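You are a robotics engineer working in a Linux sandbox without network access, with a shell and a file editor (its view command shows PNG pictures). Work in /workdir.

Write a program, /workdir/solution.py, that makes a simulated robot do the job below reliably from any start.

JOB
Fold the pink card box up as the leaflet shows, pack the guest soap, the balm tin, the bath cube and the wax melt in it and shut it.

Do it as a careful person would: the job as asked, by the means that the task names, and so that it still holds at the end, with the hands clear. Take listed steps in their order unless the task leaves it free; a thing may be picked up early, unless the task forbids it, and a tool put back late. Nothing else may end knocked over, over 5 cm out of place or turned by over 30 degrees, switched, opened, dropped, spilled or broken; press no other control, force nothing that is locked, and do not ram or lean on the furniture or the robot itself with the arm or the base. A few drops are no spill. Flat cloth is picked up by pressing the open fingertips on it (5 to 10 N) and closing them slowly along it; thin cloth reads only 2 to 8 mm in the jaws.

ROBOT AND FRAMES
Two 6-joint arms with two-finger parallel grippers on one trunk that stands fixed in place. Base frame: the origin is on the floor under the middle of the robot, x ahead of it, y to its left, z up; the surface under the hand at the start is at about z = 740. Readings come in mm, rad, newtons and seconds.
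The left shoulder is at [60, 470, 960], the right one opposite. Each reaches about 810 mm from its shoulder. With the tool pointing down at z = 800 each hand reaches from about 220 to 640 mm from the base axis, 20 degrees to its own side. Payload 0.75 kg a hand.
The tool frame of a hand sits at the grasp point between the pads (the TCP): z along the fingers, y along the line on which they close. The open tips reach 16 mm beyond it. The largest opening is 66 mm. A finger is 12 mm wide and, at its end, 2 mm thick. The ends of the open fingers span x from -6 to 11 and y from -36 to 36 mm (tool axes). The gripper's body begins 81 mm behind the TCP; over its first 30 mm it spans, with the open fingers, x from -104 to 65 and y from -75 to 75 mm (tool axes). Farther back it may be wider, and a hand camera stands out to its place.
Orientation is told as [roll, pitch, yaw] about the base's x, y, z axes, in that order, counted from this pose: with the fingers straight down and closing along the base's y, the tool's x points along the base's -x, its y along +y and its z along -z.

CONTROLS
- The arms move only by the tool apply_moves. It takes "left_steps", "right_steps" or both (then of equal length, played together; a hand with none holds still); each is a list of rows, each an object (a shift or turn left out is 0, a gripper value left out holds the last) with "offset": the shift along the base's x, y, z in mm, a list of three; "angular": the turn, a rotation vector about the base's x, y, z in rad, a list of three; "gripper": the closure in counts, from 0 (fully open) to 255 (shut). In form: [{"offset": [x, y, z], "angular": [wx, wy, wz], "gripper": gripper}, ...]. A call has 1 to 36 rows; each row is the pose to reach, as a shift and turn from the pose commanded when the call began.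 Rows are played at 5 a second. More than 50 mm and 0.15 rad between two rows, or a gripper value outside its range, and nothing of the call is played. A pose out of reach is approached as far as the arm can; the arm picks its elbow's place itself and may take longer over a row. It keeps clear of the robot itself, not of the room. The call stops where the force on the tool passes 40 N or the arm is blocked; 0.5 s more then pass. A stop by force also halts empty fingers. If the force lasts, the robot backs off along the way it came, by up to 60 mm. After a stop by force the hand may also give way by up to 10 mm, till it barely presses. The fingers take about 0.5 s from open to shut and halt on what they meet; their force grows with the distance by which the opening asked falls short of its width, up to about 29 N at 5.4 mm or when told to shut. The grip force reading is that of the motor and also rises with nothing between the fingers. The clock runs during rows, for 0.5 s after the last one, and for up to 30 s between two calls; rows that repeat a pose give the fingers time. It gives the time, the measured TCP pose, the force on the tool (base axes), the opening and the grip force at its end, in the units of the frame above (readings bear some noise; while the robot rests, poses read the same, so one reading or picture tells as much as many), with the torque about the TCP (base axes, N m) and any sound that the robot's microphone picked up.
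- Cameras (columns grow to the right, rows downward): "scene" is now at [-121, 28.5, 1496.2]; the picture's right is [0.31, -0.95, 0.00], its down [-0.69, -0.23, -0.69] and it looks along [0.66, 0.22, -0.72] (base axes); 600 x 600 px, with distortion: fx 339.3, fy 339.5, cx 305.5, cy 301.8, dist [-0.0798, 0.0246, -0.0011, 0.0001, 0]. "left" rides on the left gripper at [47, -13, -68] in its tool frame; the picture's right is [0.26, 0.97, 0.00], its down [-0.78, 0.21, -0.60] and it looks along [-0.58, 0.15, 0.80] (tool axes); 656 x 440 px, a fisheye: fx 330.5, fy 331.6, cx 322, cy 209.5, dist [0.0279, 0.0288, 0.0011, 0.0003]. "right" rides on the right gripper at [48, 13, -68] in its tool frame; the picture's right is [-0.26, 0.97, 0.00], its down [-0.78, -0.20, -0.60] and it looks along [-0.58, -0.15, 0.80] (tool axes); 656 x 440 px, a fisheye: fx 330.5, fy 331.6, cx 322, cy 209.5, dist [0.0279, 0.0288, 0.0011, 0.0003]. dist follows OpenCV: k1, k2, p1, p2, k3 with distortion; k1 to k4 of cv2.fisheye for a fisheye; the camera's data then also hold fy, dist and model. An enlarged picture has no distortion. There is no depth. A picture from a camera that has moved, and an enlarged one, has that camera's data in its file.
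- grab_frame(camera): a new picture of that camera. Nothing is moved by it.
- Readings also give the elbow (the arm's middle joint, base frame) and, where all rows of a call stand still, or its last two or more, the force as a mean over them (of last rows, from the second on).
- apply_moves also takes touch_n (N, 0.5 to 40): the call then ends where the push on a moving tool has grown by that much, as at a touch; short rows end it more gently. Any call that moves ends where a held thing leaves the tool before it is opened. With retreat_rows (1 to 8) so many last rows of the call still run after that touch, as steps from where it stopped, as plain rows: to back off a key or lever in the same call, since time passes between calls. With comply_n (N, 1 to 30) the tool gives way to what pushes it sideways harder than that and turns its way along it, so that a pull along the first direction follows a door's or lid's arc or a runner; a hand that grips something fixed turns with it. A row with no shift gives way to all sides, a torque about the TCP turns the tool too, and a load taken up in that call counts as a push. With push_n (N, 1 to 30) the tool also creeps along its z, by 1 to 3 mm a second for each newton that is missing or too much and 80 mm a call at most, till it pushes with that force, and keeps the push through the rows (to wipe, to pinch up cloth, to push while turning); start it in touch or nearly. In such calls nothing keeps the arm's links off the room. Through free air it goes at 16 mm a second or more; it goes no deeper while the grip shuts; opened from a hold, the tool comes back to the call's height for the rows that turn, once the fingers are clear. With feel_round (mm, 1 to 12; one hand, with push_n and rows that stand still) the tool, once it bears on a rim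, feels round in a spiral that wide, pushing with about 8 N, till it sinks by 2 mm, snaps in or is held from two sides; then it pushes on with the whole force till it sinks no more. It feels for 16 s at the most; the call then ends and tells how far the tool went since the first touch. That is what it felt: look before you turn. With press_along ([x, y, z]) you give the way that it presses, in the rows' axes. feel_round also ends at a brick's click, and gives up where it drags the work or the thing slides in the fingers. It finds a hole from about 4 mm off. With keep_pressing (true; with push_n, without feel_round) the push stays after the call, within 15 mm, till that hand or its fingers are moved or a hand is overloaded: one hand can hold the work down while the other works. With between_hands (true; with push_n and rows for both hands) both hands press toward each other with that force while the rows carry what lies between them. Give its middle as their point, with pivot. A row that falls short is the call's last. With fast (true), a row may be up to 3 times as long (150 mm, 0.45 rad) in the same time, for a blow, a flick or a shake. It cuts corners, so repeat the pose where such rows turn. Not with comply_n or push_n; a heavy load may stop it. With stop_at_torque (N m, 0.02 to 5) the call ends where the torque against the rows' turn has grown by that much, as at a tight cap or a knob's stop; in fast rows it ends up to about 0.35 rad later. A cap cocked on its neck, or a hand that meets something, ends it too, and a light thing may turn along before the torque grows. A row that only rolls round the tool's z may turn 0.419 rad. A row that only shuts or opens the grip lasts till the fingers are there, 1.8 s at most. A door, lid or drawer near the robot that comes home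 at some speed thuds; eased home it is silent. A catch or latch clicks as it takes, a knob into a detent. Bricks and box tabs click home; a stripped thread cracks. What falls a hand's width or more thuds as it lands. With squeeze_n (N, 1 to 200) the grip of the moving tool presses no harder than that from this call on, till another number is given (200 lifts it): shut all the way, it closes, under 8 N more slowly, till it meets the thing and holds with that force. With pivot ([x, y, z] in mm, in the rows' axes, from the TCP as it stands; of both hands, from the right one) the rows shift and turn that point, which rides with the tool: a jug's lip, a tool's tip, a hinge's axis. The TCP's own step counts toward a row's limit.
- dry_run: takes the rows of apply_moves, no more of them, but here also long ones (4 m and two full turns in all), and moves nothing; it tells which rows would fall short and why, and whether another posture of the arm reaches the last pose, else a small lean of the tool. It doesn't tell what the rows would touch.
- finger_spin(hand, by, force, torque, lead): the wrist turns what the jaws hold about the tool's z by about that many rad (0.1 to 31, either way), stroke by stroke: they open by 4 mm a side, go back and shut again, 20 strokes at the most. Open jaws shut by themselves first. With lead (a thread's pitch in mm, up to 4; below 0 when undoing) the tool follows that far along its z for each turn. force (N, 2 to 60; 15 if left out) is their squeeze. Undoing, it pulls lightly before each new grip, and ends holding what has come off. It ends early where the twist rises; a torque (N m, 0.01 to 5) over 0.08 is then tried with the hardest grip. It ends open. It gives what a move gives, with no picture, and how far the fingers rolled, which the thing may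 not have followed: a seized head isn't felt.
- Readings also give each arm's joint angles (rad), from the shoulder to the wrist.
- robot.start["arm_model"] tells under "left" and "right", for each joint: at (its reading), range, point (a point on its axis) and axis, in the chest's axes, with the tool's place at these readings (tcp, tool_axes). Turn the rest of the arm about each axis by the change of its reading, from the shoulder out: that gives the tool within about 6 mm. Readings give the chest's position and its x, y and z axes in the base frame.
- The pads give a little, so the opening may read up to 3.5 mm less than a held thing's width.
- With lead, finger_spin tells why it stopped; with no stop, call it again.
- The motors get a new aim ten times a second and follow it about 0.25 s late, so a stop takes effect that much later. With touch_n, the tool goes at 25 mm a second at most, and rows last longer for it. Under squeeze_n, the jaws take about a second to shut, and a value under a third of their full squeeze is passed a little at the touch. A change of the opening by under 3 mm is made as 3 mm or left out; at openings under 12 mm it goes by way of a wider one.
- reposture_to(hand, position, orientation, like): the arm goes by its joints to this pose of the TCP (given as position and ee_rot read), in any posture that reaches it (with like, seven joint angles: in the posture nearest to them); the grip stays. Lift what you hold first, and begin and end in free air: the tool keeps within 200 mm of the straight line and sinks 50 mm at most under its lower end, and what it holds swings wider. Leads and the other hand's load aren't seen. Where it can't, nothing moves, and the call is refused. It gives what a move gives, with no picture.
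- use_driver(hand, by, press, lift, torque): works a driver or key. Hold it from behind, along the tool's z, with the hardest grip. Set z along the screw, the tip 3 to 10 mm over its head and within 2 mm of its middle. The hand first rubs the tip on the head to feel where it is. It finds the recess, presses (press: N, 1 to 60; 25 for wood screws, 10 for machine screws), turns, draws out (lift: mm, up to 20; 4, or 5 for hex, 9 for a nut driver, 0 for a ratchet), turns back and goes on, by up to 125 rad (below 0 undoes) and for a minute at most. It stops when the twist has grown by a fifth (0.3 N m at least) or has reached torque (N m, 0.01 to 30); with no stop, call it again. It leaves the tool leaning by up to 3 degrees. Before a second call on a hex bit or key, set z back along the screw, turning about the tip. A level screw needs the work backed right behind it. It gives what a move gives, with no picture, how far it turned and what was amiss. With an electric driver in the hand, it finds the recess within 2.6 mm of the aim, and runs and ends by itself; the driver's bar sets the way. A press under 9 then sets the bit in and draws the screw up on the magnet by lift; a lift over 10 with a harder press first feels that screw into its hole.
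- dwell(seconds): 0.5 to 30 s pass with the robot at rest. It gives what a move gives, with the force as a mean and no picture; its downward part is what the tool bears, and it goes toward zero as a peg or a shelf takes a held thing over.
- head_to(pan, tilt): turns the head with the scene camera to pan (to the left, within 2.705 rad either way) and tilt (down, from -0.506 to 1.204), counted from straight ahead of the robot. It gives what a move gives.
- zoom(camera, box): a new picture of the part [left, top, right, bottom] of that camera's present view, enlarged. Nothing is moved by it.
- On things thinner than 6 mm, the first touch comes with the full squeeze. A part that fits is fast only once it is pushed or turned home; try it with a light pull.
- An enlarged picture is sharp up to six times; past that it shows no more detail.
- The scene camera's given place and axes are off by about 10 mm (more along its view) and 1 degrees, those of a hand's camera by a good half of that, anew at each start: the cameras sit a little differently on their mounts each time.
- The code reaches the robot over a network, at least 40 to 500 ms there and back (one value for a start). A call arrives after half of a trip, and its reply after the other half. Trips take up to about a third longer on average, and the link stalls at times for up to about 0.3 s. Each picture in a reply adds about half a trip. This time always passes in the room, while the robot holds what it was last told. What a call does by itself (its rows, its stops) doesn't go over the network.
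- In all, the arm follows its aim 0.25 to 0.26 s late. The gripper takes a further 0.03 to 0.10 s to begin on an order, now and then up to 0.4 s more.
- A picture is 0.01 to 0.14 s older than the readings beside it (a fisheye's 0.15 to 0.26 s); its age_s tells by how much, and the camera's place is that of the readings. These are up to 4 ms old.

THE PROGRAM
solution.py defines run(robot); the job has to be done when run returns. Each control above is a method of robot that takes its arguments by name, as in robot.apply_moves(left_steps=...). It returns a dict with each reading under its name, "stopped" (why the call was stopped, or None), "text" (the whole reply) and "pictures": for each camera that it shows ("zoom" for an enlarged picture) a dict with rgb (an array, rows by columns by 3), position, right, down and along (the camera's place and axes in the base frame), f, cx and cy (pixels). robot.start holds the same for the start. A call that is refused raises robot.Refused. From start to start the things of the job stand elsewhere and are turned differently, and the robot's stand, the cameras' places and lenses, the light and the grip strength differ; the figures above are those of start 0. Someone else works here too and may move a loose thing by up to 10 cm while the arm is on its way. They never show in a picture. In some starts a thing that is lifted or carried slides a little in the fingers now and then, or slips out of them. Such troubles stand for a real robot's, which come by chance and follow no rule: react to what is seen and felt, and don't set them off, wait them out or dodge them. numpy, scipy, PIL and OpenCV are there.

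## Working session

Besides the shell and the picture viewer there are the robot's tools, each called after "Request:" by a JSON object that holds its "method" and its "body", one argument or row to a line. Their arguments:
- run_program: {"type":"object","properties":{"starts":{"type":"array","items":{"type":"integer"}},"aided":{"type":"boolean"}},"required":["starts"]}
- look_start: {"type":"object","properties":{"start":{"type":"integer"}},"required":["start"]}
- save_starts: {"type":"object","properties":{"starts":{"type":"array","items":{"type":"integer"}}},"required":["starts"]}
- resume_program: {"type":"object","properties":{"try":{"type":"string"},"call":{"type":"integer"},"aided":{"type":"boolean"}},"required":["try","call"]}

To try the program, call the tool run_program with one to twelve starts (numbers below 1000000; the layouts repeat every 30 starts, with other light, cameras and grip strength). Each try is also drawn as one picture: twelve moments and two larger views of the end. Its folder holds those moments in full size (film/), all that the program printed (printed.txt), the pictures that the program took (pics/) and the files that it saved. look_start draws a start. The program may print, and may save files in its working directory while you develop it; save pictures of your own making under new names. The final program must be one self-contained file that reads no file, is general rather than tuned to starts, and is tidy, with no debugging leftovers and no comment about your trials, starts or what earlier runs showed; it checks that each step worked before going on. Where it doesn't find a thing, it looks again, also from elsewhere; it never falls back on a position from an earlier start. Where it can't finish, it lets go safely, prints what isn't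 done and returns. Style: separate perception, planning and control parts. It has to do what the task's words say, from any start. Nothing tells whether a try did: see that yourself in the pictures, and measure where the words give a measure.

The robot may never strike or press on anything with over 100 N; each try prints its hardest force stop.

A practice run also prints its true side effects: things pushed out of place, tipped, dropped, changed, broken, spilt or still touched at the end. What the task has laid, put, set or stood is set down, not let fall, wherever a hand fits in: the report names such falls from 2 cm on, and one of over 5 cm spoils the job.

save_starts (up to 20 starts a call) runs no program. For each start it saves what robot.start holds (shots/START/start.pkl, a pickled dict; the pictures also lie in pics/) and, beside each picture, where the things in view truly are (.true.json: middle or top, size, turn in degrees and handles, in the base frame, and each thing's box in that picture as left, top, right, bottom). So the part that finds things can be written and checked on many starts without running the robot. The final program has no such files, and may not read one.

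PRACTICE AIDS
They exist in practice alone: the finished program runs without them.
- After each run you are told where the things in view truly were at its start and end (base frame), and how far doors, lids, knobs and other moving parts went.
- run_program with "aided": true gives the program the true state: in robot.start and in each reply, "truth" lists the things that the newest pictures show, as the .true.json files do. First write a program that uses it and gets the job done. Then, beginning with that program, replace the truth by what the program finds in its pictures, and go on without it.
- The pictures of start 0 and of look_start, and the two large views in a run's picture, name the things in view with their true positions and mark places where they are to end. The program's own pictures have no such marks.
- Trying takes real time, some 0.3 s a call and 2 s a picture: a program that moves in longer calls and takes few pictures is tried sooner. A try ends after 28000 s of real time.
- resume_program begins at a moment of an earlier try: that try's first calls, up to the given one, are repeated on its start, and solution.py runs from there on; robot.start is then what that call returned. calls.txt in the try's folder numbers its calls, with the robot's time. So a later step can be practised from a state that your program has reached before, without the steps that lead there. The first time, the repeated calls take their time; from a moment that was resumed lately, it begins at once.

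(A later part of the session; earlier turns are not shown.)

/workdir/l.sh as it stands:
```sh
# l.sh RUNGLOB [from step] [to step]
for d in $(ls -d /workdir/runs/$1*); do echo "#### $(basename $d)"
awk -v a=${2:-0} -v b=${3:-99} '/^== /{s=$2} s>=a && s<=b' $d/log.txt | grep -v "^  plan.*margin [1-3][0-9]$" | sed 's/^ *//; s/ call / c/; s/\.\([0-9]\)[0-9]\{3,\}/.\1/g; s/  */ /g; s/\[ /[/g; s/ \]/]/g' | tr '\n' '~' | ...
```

Request:
{"method": "run_program", "body": {
  "starts": [2,12],
  "aided": true
}}

```text
start 2: the program ran to its end; ended at 896 s after 329 calls; force stops 0; side effects: none; picture: runs/065_start2/film.png
truly, at the start (base frame, mm): pink card box middle [438.0, -58.0, 741.0], turned 169.0 degrees; guest soap middle [637.0, 255.0, 757.0], turned 89.0 degrees; pink card box inside top [438.0, -60.0, 743.0], turned 169.0 degrees; balm tin middle [571.0, 283.0, 755.0], turned 85.0 degrees; bath cube middle [502.0, 259.0, 758.0], turned 78.0 degrees; wax melt middle [436.0, 285.0, 755.0], turned 91.0 degrees; treat tray middle [538.0, 280.0, 745.0], turned 85.0 degrees; pink card box right side middle [318.0, -36.0, 741.0], turned to -0.0 degrees (shut 90.0, open 0.0); pink card box right front ear middle [338.0, 70.0, 741.0], turned to -0.0 degrees (shut 90.0, open 0.0); pink card box right back ear middle [299.0, -141.0, 741.0], turned to 0.0 degrees (shut 90.0, open 0.0); pink card box inner wall middle [468.0, 104.0, 741.0], turned to -0.0 degrees (shut 90.0, open 0.0); pink card box wall top middle [463.0, 76.0, 741.0], turned to -0.0 degrees (shut 90.0, open 0.0); pink card box front wall middle [458.0, 47.0, 741.0], turned to -0.0 degrees (shut 90.0, open 0.0); pink card box back wall middle [418.0, -164.0, 741.0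], turned to -0.0 degrees (shut 90.0, open 0.0); pink card box right lid wing middle [289.0, -247.0, 741.0], turned to 0.0 degrees (shut 90.0, open 0.0); purple t-shirt middle [675.0, 494.0, 780.0], its own corners (two of the hem, then the upper outer ends) [[671.0, 414.0, 746.0], [652.0, 489.0, 745.0], [773.0, 510.0, 745.0], [602.0, 433.0, 747.0]], the middle of its top edge [727.0, 584.0, 745.0], 17% lying open
truly, at the end (base frame, mm): pink card box middle [404.0, 1.0, 741.0], turned 158.0 degrees; guest soap middle [350.0, -13.0, 754.0], turned 68.0 degrees; wax melt middle [378.0, 43.0, 752.0], turned 157.0 degrees; treat tray middle [539.0, 280.0, 745.0], turned 85.0 degrees; purple t-shirt middle [675.0, 494.0, 780.0], its own corners (two of the hem, then the upper outer ends) [[671.0, 414.0, 746.0], [652.0, 489.0, 745.0], [773.0, 510.0, 745.0], [602.0, 433.0, 747.0]], the middle of its top edge [727.0, 584.0, 745.0], 17% lying open; pink card box wall top middle [434.0, 74.0, 793.0], turned to 82.5 degrees (shut 90.0, open 0.0); pink card box left back ear middle [438.0, -97.0, 767.0], turned to 89.7 degrees (shut 90.0, open 0.0); blue jeans middle [681.0, -565.0, 780.0], its own corners (two of the hem, then the upper outer ends) [[550.0, -588.0, 785.0], [656.0, -664.0, 769.0], [760.0, -664.0, 746.0], [707.0, -566.0, 750.0]], the middle of its top edge [765.0, -579.0, 745.0], 22% lying open; orders basket middle [685.0, -565.0, 782.0], turned 0.0 degrees; returns basket middle [685.0, 485.0, 782.0], turned 0.0 degrees; pink card box back wall middle [373.0, -75.0, 767.0], turned to 87.7 degrees (shut 90.0, open 0.0); pink card box front wall middle [435.0, 77.0, 767.0], turned to 89.5 degrees (shut 90.0, open 0.0); pink card box inner wall middle [432.0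, 71.0, 768.0], turned to 96.6 degrees (shut 90.0, open 0.0); pink card box lid flap middle [431.0, 66.0, 765.0], turned to 85.0 degrees (shut 90.0, open 0.0); pink card box right side middle [315.0, 38.0, 767.0], turned to 89.7 degrees (shut 90.0, open 0.0); pink card box right lid wing middle [317.0, 32.0, 769.0], turned to 88.0 degrees (shut 90.0, open 0.0)
truly, parts that move: pink card box right side turns from 90 (shut) to 0 (open) degrees: -0 at the start, -0 to 161.1 on the way, 89.7 at the end; pink card box right front ear turns from 90 (shut) to 0 (open) degrees: -0 at the start, -78.7 to 131.9 on the way, 89.6 at the end; pink card box right back ear turns from 90 (shut) to 0 (open) degrees: 0 at the start, -78.6 to 153.5 on the way, 89.7 at the end; pink card box inner wall turns from 90 (shut) to 0 (open) degrees: -0 at the start, -0 to 111.4 on the way, 96.6 at the end; pink card box wall top turns from 90 (shut) to 0 (open) degrees: -0 at the start, -0.1 to 97.1 on the way, 82.5 at the end; pink card box front wall turns from 90 (shut) to 0 (open) degrees: -0 at the start, -0.1 to 90.5 on the way, 89.5 at the end; pink card box back wall turns from 90 (shut) to 0 (open) degrees: -0 at the start, -1 to 90.5 on the way, 87.7 at the end; pink card box right lid wing turns from 90 (shut) to 0 (open) degrees: 0 at the start, 0 to 126.4 on the way, 88 at the end

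start 12: the program ran to its end; ended at 531 s after 224 calls; force stops 3, the hardest at 40 N; side effects: none; picture: runs/065_start12/film.png
truly, at the start (base frame, mm): pink card box middle [406.0, -98.0, 741.0], turned 161.0 degrees; guest soap middle [349.0, 233.0, 757.0], turned -88.0 degrees; pink card box inside top [405.0, -100.0, 743.0], turned 161.0 degrees; balm tin middle [416.0, 209.0, 755.0], turned -92.0 degrees; bath cube middle [483.0, 236.0, 758.0], turned -99.0 degrees; wax melt middle [550.0, 214.0, 755.0], turned -86.0 degrees; pink card box right side middle [291.0, -57.0, 741.0], turned to 0.0 degrees (shut 90.0, open 0.0); pink card box right front ear middle [327.0, 44.0, 741.0], turned to -0.0 degrees (shut 90.0, open 0.0); pink card box front wall middle [442.0, 3.0, 741.0], turned to -0.0 degrees (shut 90.0, open 0.0); pink card box right back ear middle [256.0, -158.0, 741.0], turned to 0.0 degrees (shut 90.0, open 0.0); pink card box back wall middle [370.0, -199.0, 741.0], turned to -0.0 degrees (shut 90.0, open 0.0); pink card box wall top middle [451.0, 31.0, 741.0], turned to -0.0 degrees (shut 90.0, open 0.0); treat tray middle [448.0, 214.0, 745.0], turned -92.0 degrees; pink card box inner wall middle [461.0, 57.0, 741.0], turned to -0.0 degrees (shut 90.0, open 0.0); pink card box left side middle [521.0, -138.0, 741.0], turned to 0.0 degrees (shut 90.0, open 0.0); pink card box left front ear middle [557.0, -37.0, 741.0], turned to -0.0 degrees (shut 90.0, open 0.0)
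truly, at the end (base frame, mm): pink card box middle [405.0, -79.0, 741.0], turned -160.0 degrees; guest soap middle [349.0, 236.0, 757.0], turned -88.0 degrees; pink card box inside top [405.0, -81.0, 743.0], turned -160.0 degrees; balm tin middle [416.0, 211.0, 755.0], turned -92.0 degrees; bath cube middle [484.0, 238.0, 758.0], turned -99.0 degrees; wax melt middle [551.0, 216.0, 755.0], turned -87.0 degrees; pink card box right lid wing middle [370.0, -312.0, 773.0], turned to 0.0 degrees (shut 90.0, open 0.0); pink card box lid flap middle [504.0, -357.0, 808.0], turned to 1.0 degrees (shut 90.0, open 0.0); pink card box lid middle [474.0, -271.0, 772.0], turned to 18.4 degrees (shut 90.0, open 0.0); pink card box right back ear middle [331.0, -212.0, 767.0], turned to -39.8 degrees (shut 90.0, open 0.0); treat tray middle [449.0, 216.0, 745.0], turned -93.0 degrees; purple t-shirt middle [625.0, 444.0, 780.0], its own corners (two of the hem, then the upper outer ends) [[621.0, 364.0, 746.0], [602.0, 439.0, 745.0], [723.0, 460.0, 745.0], [552.0, 383.0, 747.0]], the middle of its top edge [677.0, 534.0, 745.0], 17% lying open; pink card box back wall middle [441.0, -180.0, 743.0], turned to 2.9 degrees (shut 90.0, open 0.0); returns basket middle [635.0, 435.0, 782.0], turned 0.0 degrees; pink card box left lid wing middle [580.0, -236.0, 773.0], turned to 0.2 degrees (shut 90.0, open 0.0); blue jeans middle [631.0, -615.0, 780.0], its own corners (two of the hem, then the upper outer ends) [[500.0, -638.0, 785.0], [606.0, -714.0, 769.0], [710.0, -714.0, 746.0], [657.0, -616.0, 750.0]], the middle of its top edge [715.0, -629.0, 745.0], 22% lying open
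truly, parts that move: pink card box right side turns from 90 (shut) to 0 (open) degrees: 0 at the start, 0 to 160.8 on the way, 91.4 at the end; pink card box right front ear turns from 90 (shut) to 0 (open) degrees: -0 at the start, -77.6 to 133.3 on the way, 88.4 at the end; pink card box front wall turns from 90 (shut) to 0 (open) degrees: -0 at the start, -0 to 91.5 on the way, 51 at the end; pink card box right back ear turns from 90 (shut) to 0 (open) degrees: 0 at the start, -77.6 to 3.6 on the way, -39.8 at the end; pink card box back wall turns from 90 (shut) to 0 (open) degrees: -0 at the start, -0 to 19.1 on the way, 2.9 at the end; pink card box wall top turns from 90 (shut) to 0 (open) degrees: -0 at the start, -0.1 to 19.4 on the way, 5.2 at the end; pink card box inner wall turns from 90 (shut) to 0 (open) degrees: -0 at the start, -0 to 119 on the way, 35.1 at the end; pink card box left side turns from 90 (shut) to 0 (open) degrees: 0 at the start, 0 to 160.8 on the way, 88.7 at the end
```

```bash
cd /workdir; bash l.sh 065
```

```text
#### 065_start12
== 0 c0 t 0 ; calibration [0.7 0.9 1.3 1.1 0.7 0.6 0.6 1.8 0.8 1. 2.5 0.9] ; room edge 255.0 leaflet 615.0 tray [449. 212.8 748.] 178.0 right 143 (405,-100,-19.4)  ; gauge d(1.1,2.2,-0.0) 
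== 1 c34 t 94.7 ; 39 (372,-66,18.3)  ; 45 (364,-68,29.2) 
== 2 c45 t 130.8 ; 48 (364,-69,29.3)  ; 55 (364,-69,29.3) L=7  ; 62 (364,-70,29.2) L=21 
== 3 c62 t 162.0 ; 68 (363,-66,28.9) tilt=10 L=11  ; grip left 3.4 lag 2.4 ; 75 (363,-64,28.7) tilt=-0 L=18 fs=55  ; 77 (365,-62,27.8) tilt=22 L=23 fw=3 nw=-2 ERR d(2.8,-0.4,-0.1)  ; grip right 3.3 lag 3.3 ; 85 (364,-59,29.2) tilt=-0 L=18 fw=-1 ns=56 nw=1 ns ; 
87 (364,-59,29.3) ns=53 ns ; 
== 4 c87 t 222.3 ; 91 (364,-59,29.3)  ; plan left (10, 150) margin -0 ; text: left hand out of reach, approached as far as the arm can: row 2 (row 2: the arm would meet the robot's body; short by 20.0 mm and 0.0 rad) ; !! SETBACK a pose was out of reach ; 100 (366,-57,29.6)  ; 103 (366,-57,29.6)  ; plan left (10, 150) margin 2 ; 111 (367,-57,29.7) ns=82 nfe=-37 nbe=-34 nfe ; 
118 (368,-57,29.8) ns=90 nfe=-41 nbe=-40 
== 5 c118 t 290.3 ; 127 (368,-57,29.9) fs=81 ffe=-20 fbe=-21 ERR d(1.6,-0.0,-0.2)  ; 134 (368,-57,29.9) fs=90 ffe=-37 fbe=-39 ERR d(1.8,-0.2,-0.2) 
== 6 c134 t 321.0 ; grip left 1.9 lag 2.1 ; 140 (368,-56,29.8) nfe=74 ERR d(1.6,-0.2,-0.2) 
== 7 c140 t 339.2 ; grip left 1.9 lag 2.0 ; 146 (369,-56,29.6) ffe=78 ERR d(1.6,-0.0,-0.2) ffe ; 
148 (369,-56,29.6) ffe=75 ERR d(1.6,0.1,-0.2) 
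== 8 c148 t 359.9 ; 152 (367,-57,29.7) tilt=10 L=11  ; grip left 3.9 lag 0.6 ; 160 (369,-55,29.3) tilt=0 F=17 T=18 I=18 L=17 ERR d(2.4,0.3,-0.7)  ; 165 (367,-55,29.6) F=22 T=25 fs=84 ns=82 ERR T+18 I-14 
== 9 c165 t 393.6 ; width 3.1 ; width 3.8  ; text: stopped in row 4 (left hand): the force on the tool passed its limit at 40 N (the readings are from after the stop); the commanded pose is now the measured one ; !! SETBACK stopped in row 4 (left hand): the force on the tool passed its limit at 40 N (the readings are from after the stop); the commanded pose is now the measured one ; 183 (379,-58,26.2) F=48 T=31 fs=90 ffe=86 ns=89 nfe=86 ERR d(1.6,-0.0,-0.2)  ; 186 (379,-58,26.3) ERR d(1.6,0.1,-0.2)  ; plan left (-10, 1) margin 2 ; width 3.1 ; width 3.6  ; text: stopped in row 3 (left hand): the force on the tool passed its limit at 40 N (the readings are from after the stop); the commanded pose is now the measured one ; !! SETBACK stopped in row 3 (left hand): the force on the tool passed its limit at 40 N (the readings are from after the stop); the commanded pose is now the measured one ; 204 (390,-75,25.0) I=21  ; 207 (390,-75,25.1) ERR d(1.6,-0.2,-0.3)  ; plan left (-10, 1) margin -3 ; width 3.1 ; text: stopped in row 3 (left hand): the force on the tool passed its limit at 40 N (the readings are from after the stop); the commanded pose is now the measured one ; !! SETBACK stopped in row 3 (left hand): the force on the tool passed its limit at 40 N (the readings are from after the stop); the commanded pose is now the measured one ; !! route left (0, 100) -5 ; 220 (405,-81,19.5) I=16  ; !! UNFINISHED folding the front wall and wall top and inner wall
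#### 065_start2
== 0 c0 t 0 ; calibration [0.5 1. 1.1 0.7 0.8 1.6 0.9 1.4 1.4 0.8 0.6 1.] ; room edge 305.0 leaflet 690.0 tray [542.8 282. 748.] 176.0 right 207 (438,-57,-10.5)  ; gauge d(-0.3,-1.5,-0.1) 
== 1 c34 t 103.8 ; 39 (392,-39,22.8)  ; 45 (400,-42,32.2) 
== 2 c45 t 143.8 ; 49 (400,-42,32.2)  ; 56 (400,-42,32.1)  ; 63 (400,-43,32.0) L=24 
== 3 c63 t 184.4 ; 69 (398,-38,31.6) tilt=11 L=11  ; grip left 3.1 lag 4.2 ; 76 (402,-36,30.6) tilt=-0 L=20 fs=49 fw=3  ; 78 (408,-34,29.8) tilt=22 L=23 nw=-4 ERR d(3.2,0.2,-0.2)  ; grip right 4.3 lag 2.2 ; 88 (402,-37,30.8) tilt=-0 L=21 fw=-0 ns=56 nw=-1  ; 90 (401,-38,30.9) ns=51 
== 4 c90 t 267.8 ; 94 (402,-37,31.0)  ; 101 (403,-36,30.9) ns=84 nfe=-34 nbe=-34  ; 108 (403,-36,30.9) ns=92 nfe=-41 nbe=-41 
== 5 c108 t 305.8 ; 116 (402,-37,31.9) fs=79 fbe=-21 ERR fbe-20 fbe ; 
123 (402,-37,32.0) fs=90 ffe=-36 fbe=-38 
== 6 c123 t 341.5 ; grip left 2.0 lag 0.9 ; 129 (403,-36,31.7) ns=89 nfe=73 
== 7 c129 t 362.2 ; grip left 2.0 lag 2.4 ; 135 (403,-36,31.6) ffe=78 ffe ; 
137 (403,-36,31.7) ffe=75 
== 8 c137 t 388.0 ; 141 (402,-37,31.6) tilt=10 L=10  ; grip left 3.9 lag 1.3 ; 149 (404,-35,31.8) tilt=0 F=16 T=18 I=18 L=19  ; 154 (403,-34,31.9) F=25 T=26 I=14 fs=84 ns=82 ERR T-6 
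== 9 c154 t 429.4 ; width 9.4 ; width 10.1  ; width 10.1  ; width 10.5  ; 171 (404,-31,31.7) F=82 T=84 I=104 fs=90 ffe=90 ns=89 nfe=90 ERR F-8 T+7  ; grip left 8.2 lag 1.1 ; text: heard: click, click ; width 9.0 heard: click, click ; 177 (402,-29,31.8) F=90 ERR I+7 
== 10 c177 t 477.2 ; grip left 8.6 lag 2.5 ; 184 (408,0,-21.8) T=80 I=100 
== 11 c184 t 493.2 ; grip right 2.0 lag 2.8 ; 190 (408,-1,-21.4) nbe=84 nbe ; 
192 (409,-1,-21.4) nbe=82 
== 12 c192 t 524.7 ; grip right 2.0 lag 0.8 ; 198 (409,-1,-21.7) fbe=83 
== 13 c198 t 547.7
== 14 c200 t 554.8 ; 204 (409,-1,-21.7)  ; grip right 2.0 lag 0.9 ; 210 (408,-2,-22.3) B=26 L=23 P=2 
== 15 c210 t 576.9 ; grip right 2.0 lag 1.0 ; 216 (408,-2,-22.2) fw=57 
== 16 c216 t 593.8 ; plan right (25, -1) margin -3 ; grip right 2.0 lag 2.1 ; 224 (408,-2,-22.2) B=4 L=5 nw=88 ERR nw+6 nw ; 
226 (408,-2,-22.2) nw ; 
== 17 c226 t 625.3 ; grip right 2.0 lag 2.8 ; 231 (408,-2,-22.3) fw=87 
== 18 c231 t 644.0 ; grip right 2.3 lag 3.6 ; 239 (406,-4,-22.7) B=23 L=13 P=42 nw=81  ; grip right 2.0 lag 3.7 ; 245 (406,-4,-22.8) L=23 P=107 ERR P+61 
== 19 c245 t 688.1 ; 248 (404,-1,-22.7) ERR P+62  ; treat guest soap [636.1 255.8 768.] 88.0 1.39 ; treat balm tin [568.6 282.8 765.] 0.0 1.47 ; treat bath cube [501.1 258.8 770.] 76.0 1.50 ; treat wax melt [435.1 284.3 764.] 92.0 1.44 ; plan left (0, 90, 20, -1) margin 1 ; treat guest soap [636.6 257.8 768.] 84.0 1.38 ; held guest soap 39.4 ; put 39.4 4.7 ; treat balm tin [572.1 284.8 765.] 0.0 1.64 ; held balm tin 40.6 ; put 40.6 4.0 ; treat bath cube [501.6 260.8 770.] 76.0 1.54 ; held bath cube 37.4 ; put 37.1 7.0 ; treat wax melt [474.6 263.8 764.] 84.0 0.86 ; !! SETBACK the wax melt is not where it was ; 286 (404,-1,-22.7) T=23 P=115 ffe=79 ERR P+69  ; 287 (404,-1,-22.7) ERR P+69  ; treat guest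 soap [346.6 -15.8 768.] 68.0 1.41 ; treat balm tin [423.1 -45.8 765.] 0.0 1.64 ; treat bath cube [447.1 5.2 770.] 72.0 1.42 ; treat wax melt [480.1 261.7 764.] 96.0 1.38 ; plan left (270, 90, 0, 1) margin 2 ; treat wax melt [482.1 263.7 764.] 92.0 1.48 ; held wax melt 49.1 ; put 49.1 2.3 ; 300 (404,-1,-22.7) ERR P+70  ; treat guest soap [346.6 -15.9 768.] 68.0 1.42 ; treat balm tin [423.1 -45.9 765.] 0.0 1.63 ; treat bath cube [447.1 6.6 770.] 72.0 1.42 ; treat wax melt [373.6 39.6 764.] 152.0 1.35
== 20 c301 t 840.5 ; 306 (404,-1,-22.6) B=91 L=63 P=47 nbe=85 ERR T-60 ffe-11  ; spy lid flap=62 back wall=88 lid=70 ; spy lid flap=82 back wall=88 lid=70 ; spy lid flap=100 back wall=88 lid=70 ; spy lid flap=108 back wall=89 lid=76 ; spy lid flap=107 back wall=89 lid=82 ; spy back wall=87 lid flap=92 lid=85 ; spy back wall=87 lid flap=91 lid=87 ; spy back wall=88 lid flap=85 lid=95 ; 329 (405,3,-22.1) B=87 L=92 P=88 ERR T-60 
== 21 c329 t 894.8
```

```bash
cd /workdir; ls; wc -l geo.py carton.py core.py plan.py vision.py tracker.py job.py dev.py; cat sel.sh
```

```text
__pycache__
calib.py
calib2.py
calib3.py
cam.py
carton.py
clear.py
core.py
core_old.py
dev.py
ed.py
ex1.py
exp.py
exs.py
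fake.py
fall.sh
fr.py
fr2.py
geo.py
hinge.py
job.py
l.sh
lib.py
lk.py
mont.py
old
pics
plan.py
runs
sel.sh
shots
solution.py
start0
tmp
tracker.py
tt.py
vision.py
   56 geo.py
   85 carton.py
  140 core.py
  283 plan.py
  242 vision.py
   82 tracker.py
  265 job.py
   81 dev.py
 1234 total
# sel.sh first last src truth spying
echo "import sys; sys.path.insert(0,'/workdir'); import dev
def run(robot): dev.run(robot,first=${1:-0},last=${2:-99},src=${3:-None},truth=${4:-False},spying=${5:-False})" > /workdir/solution.py
```

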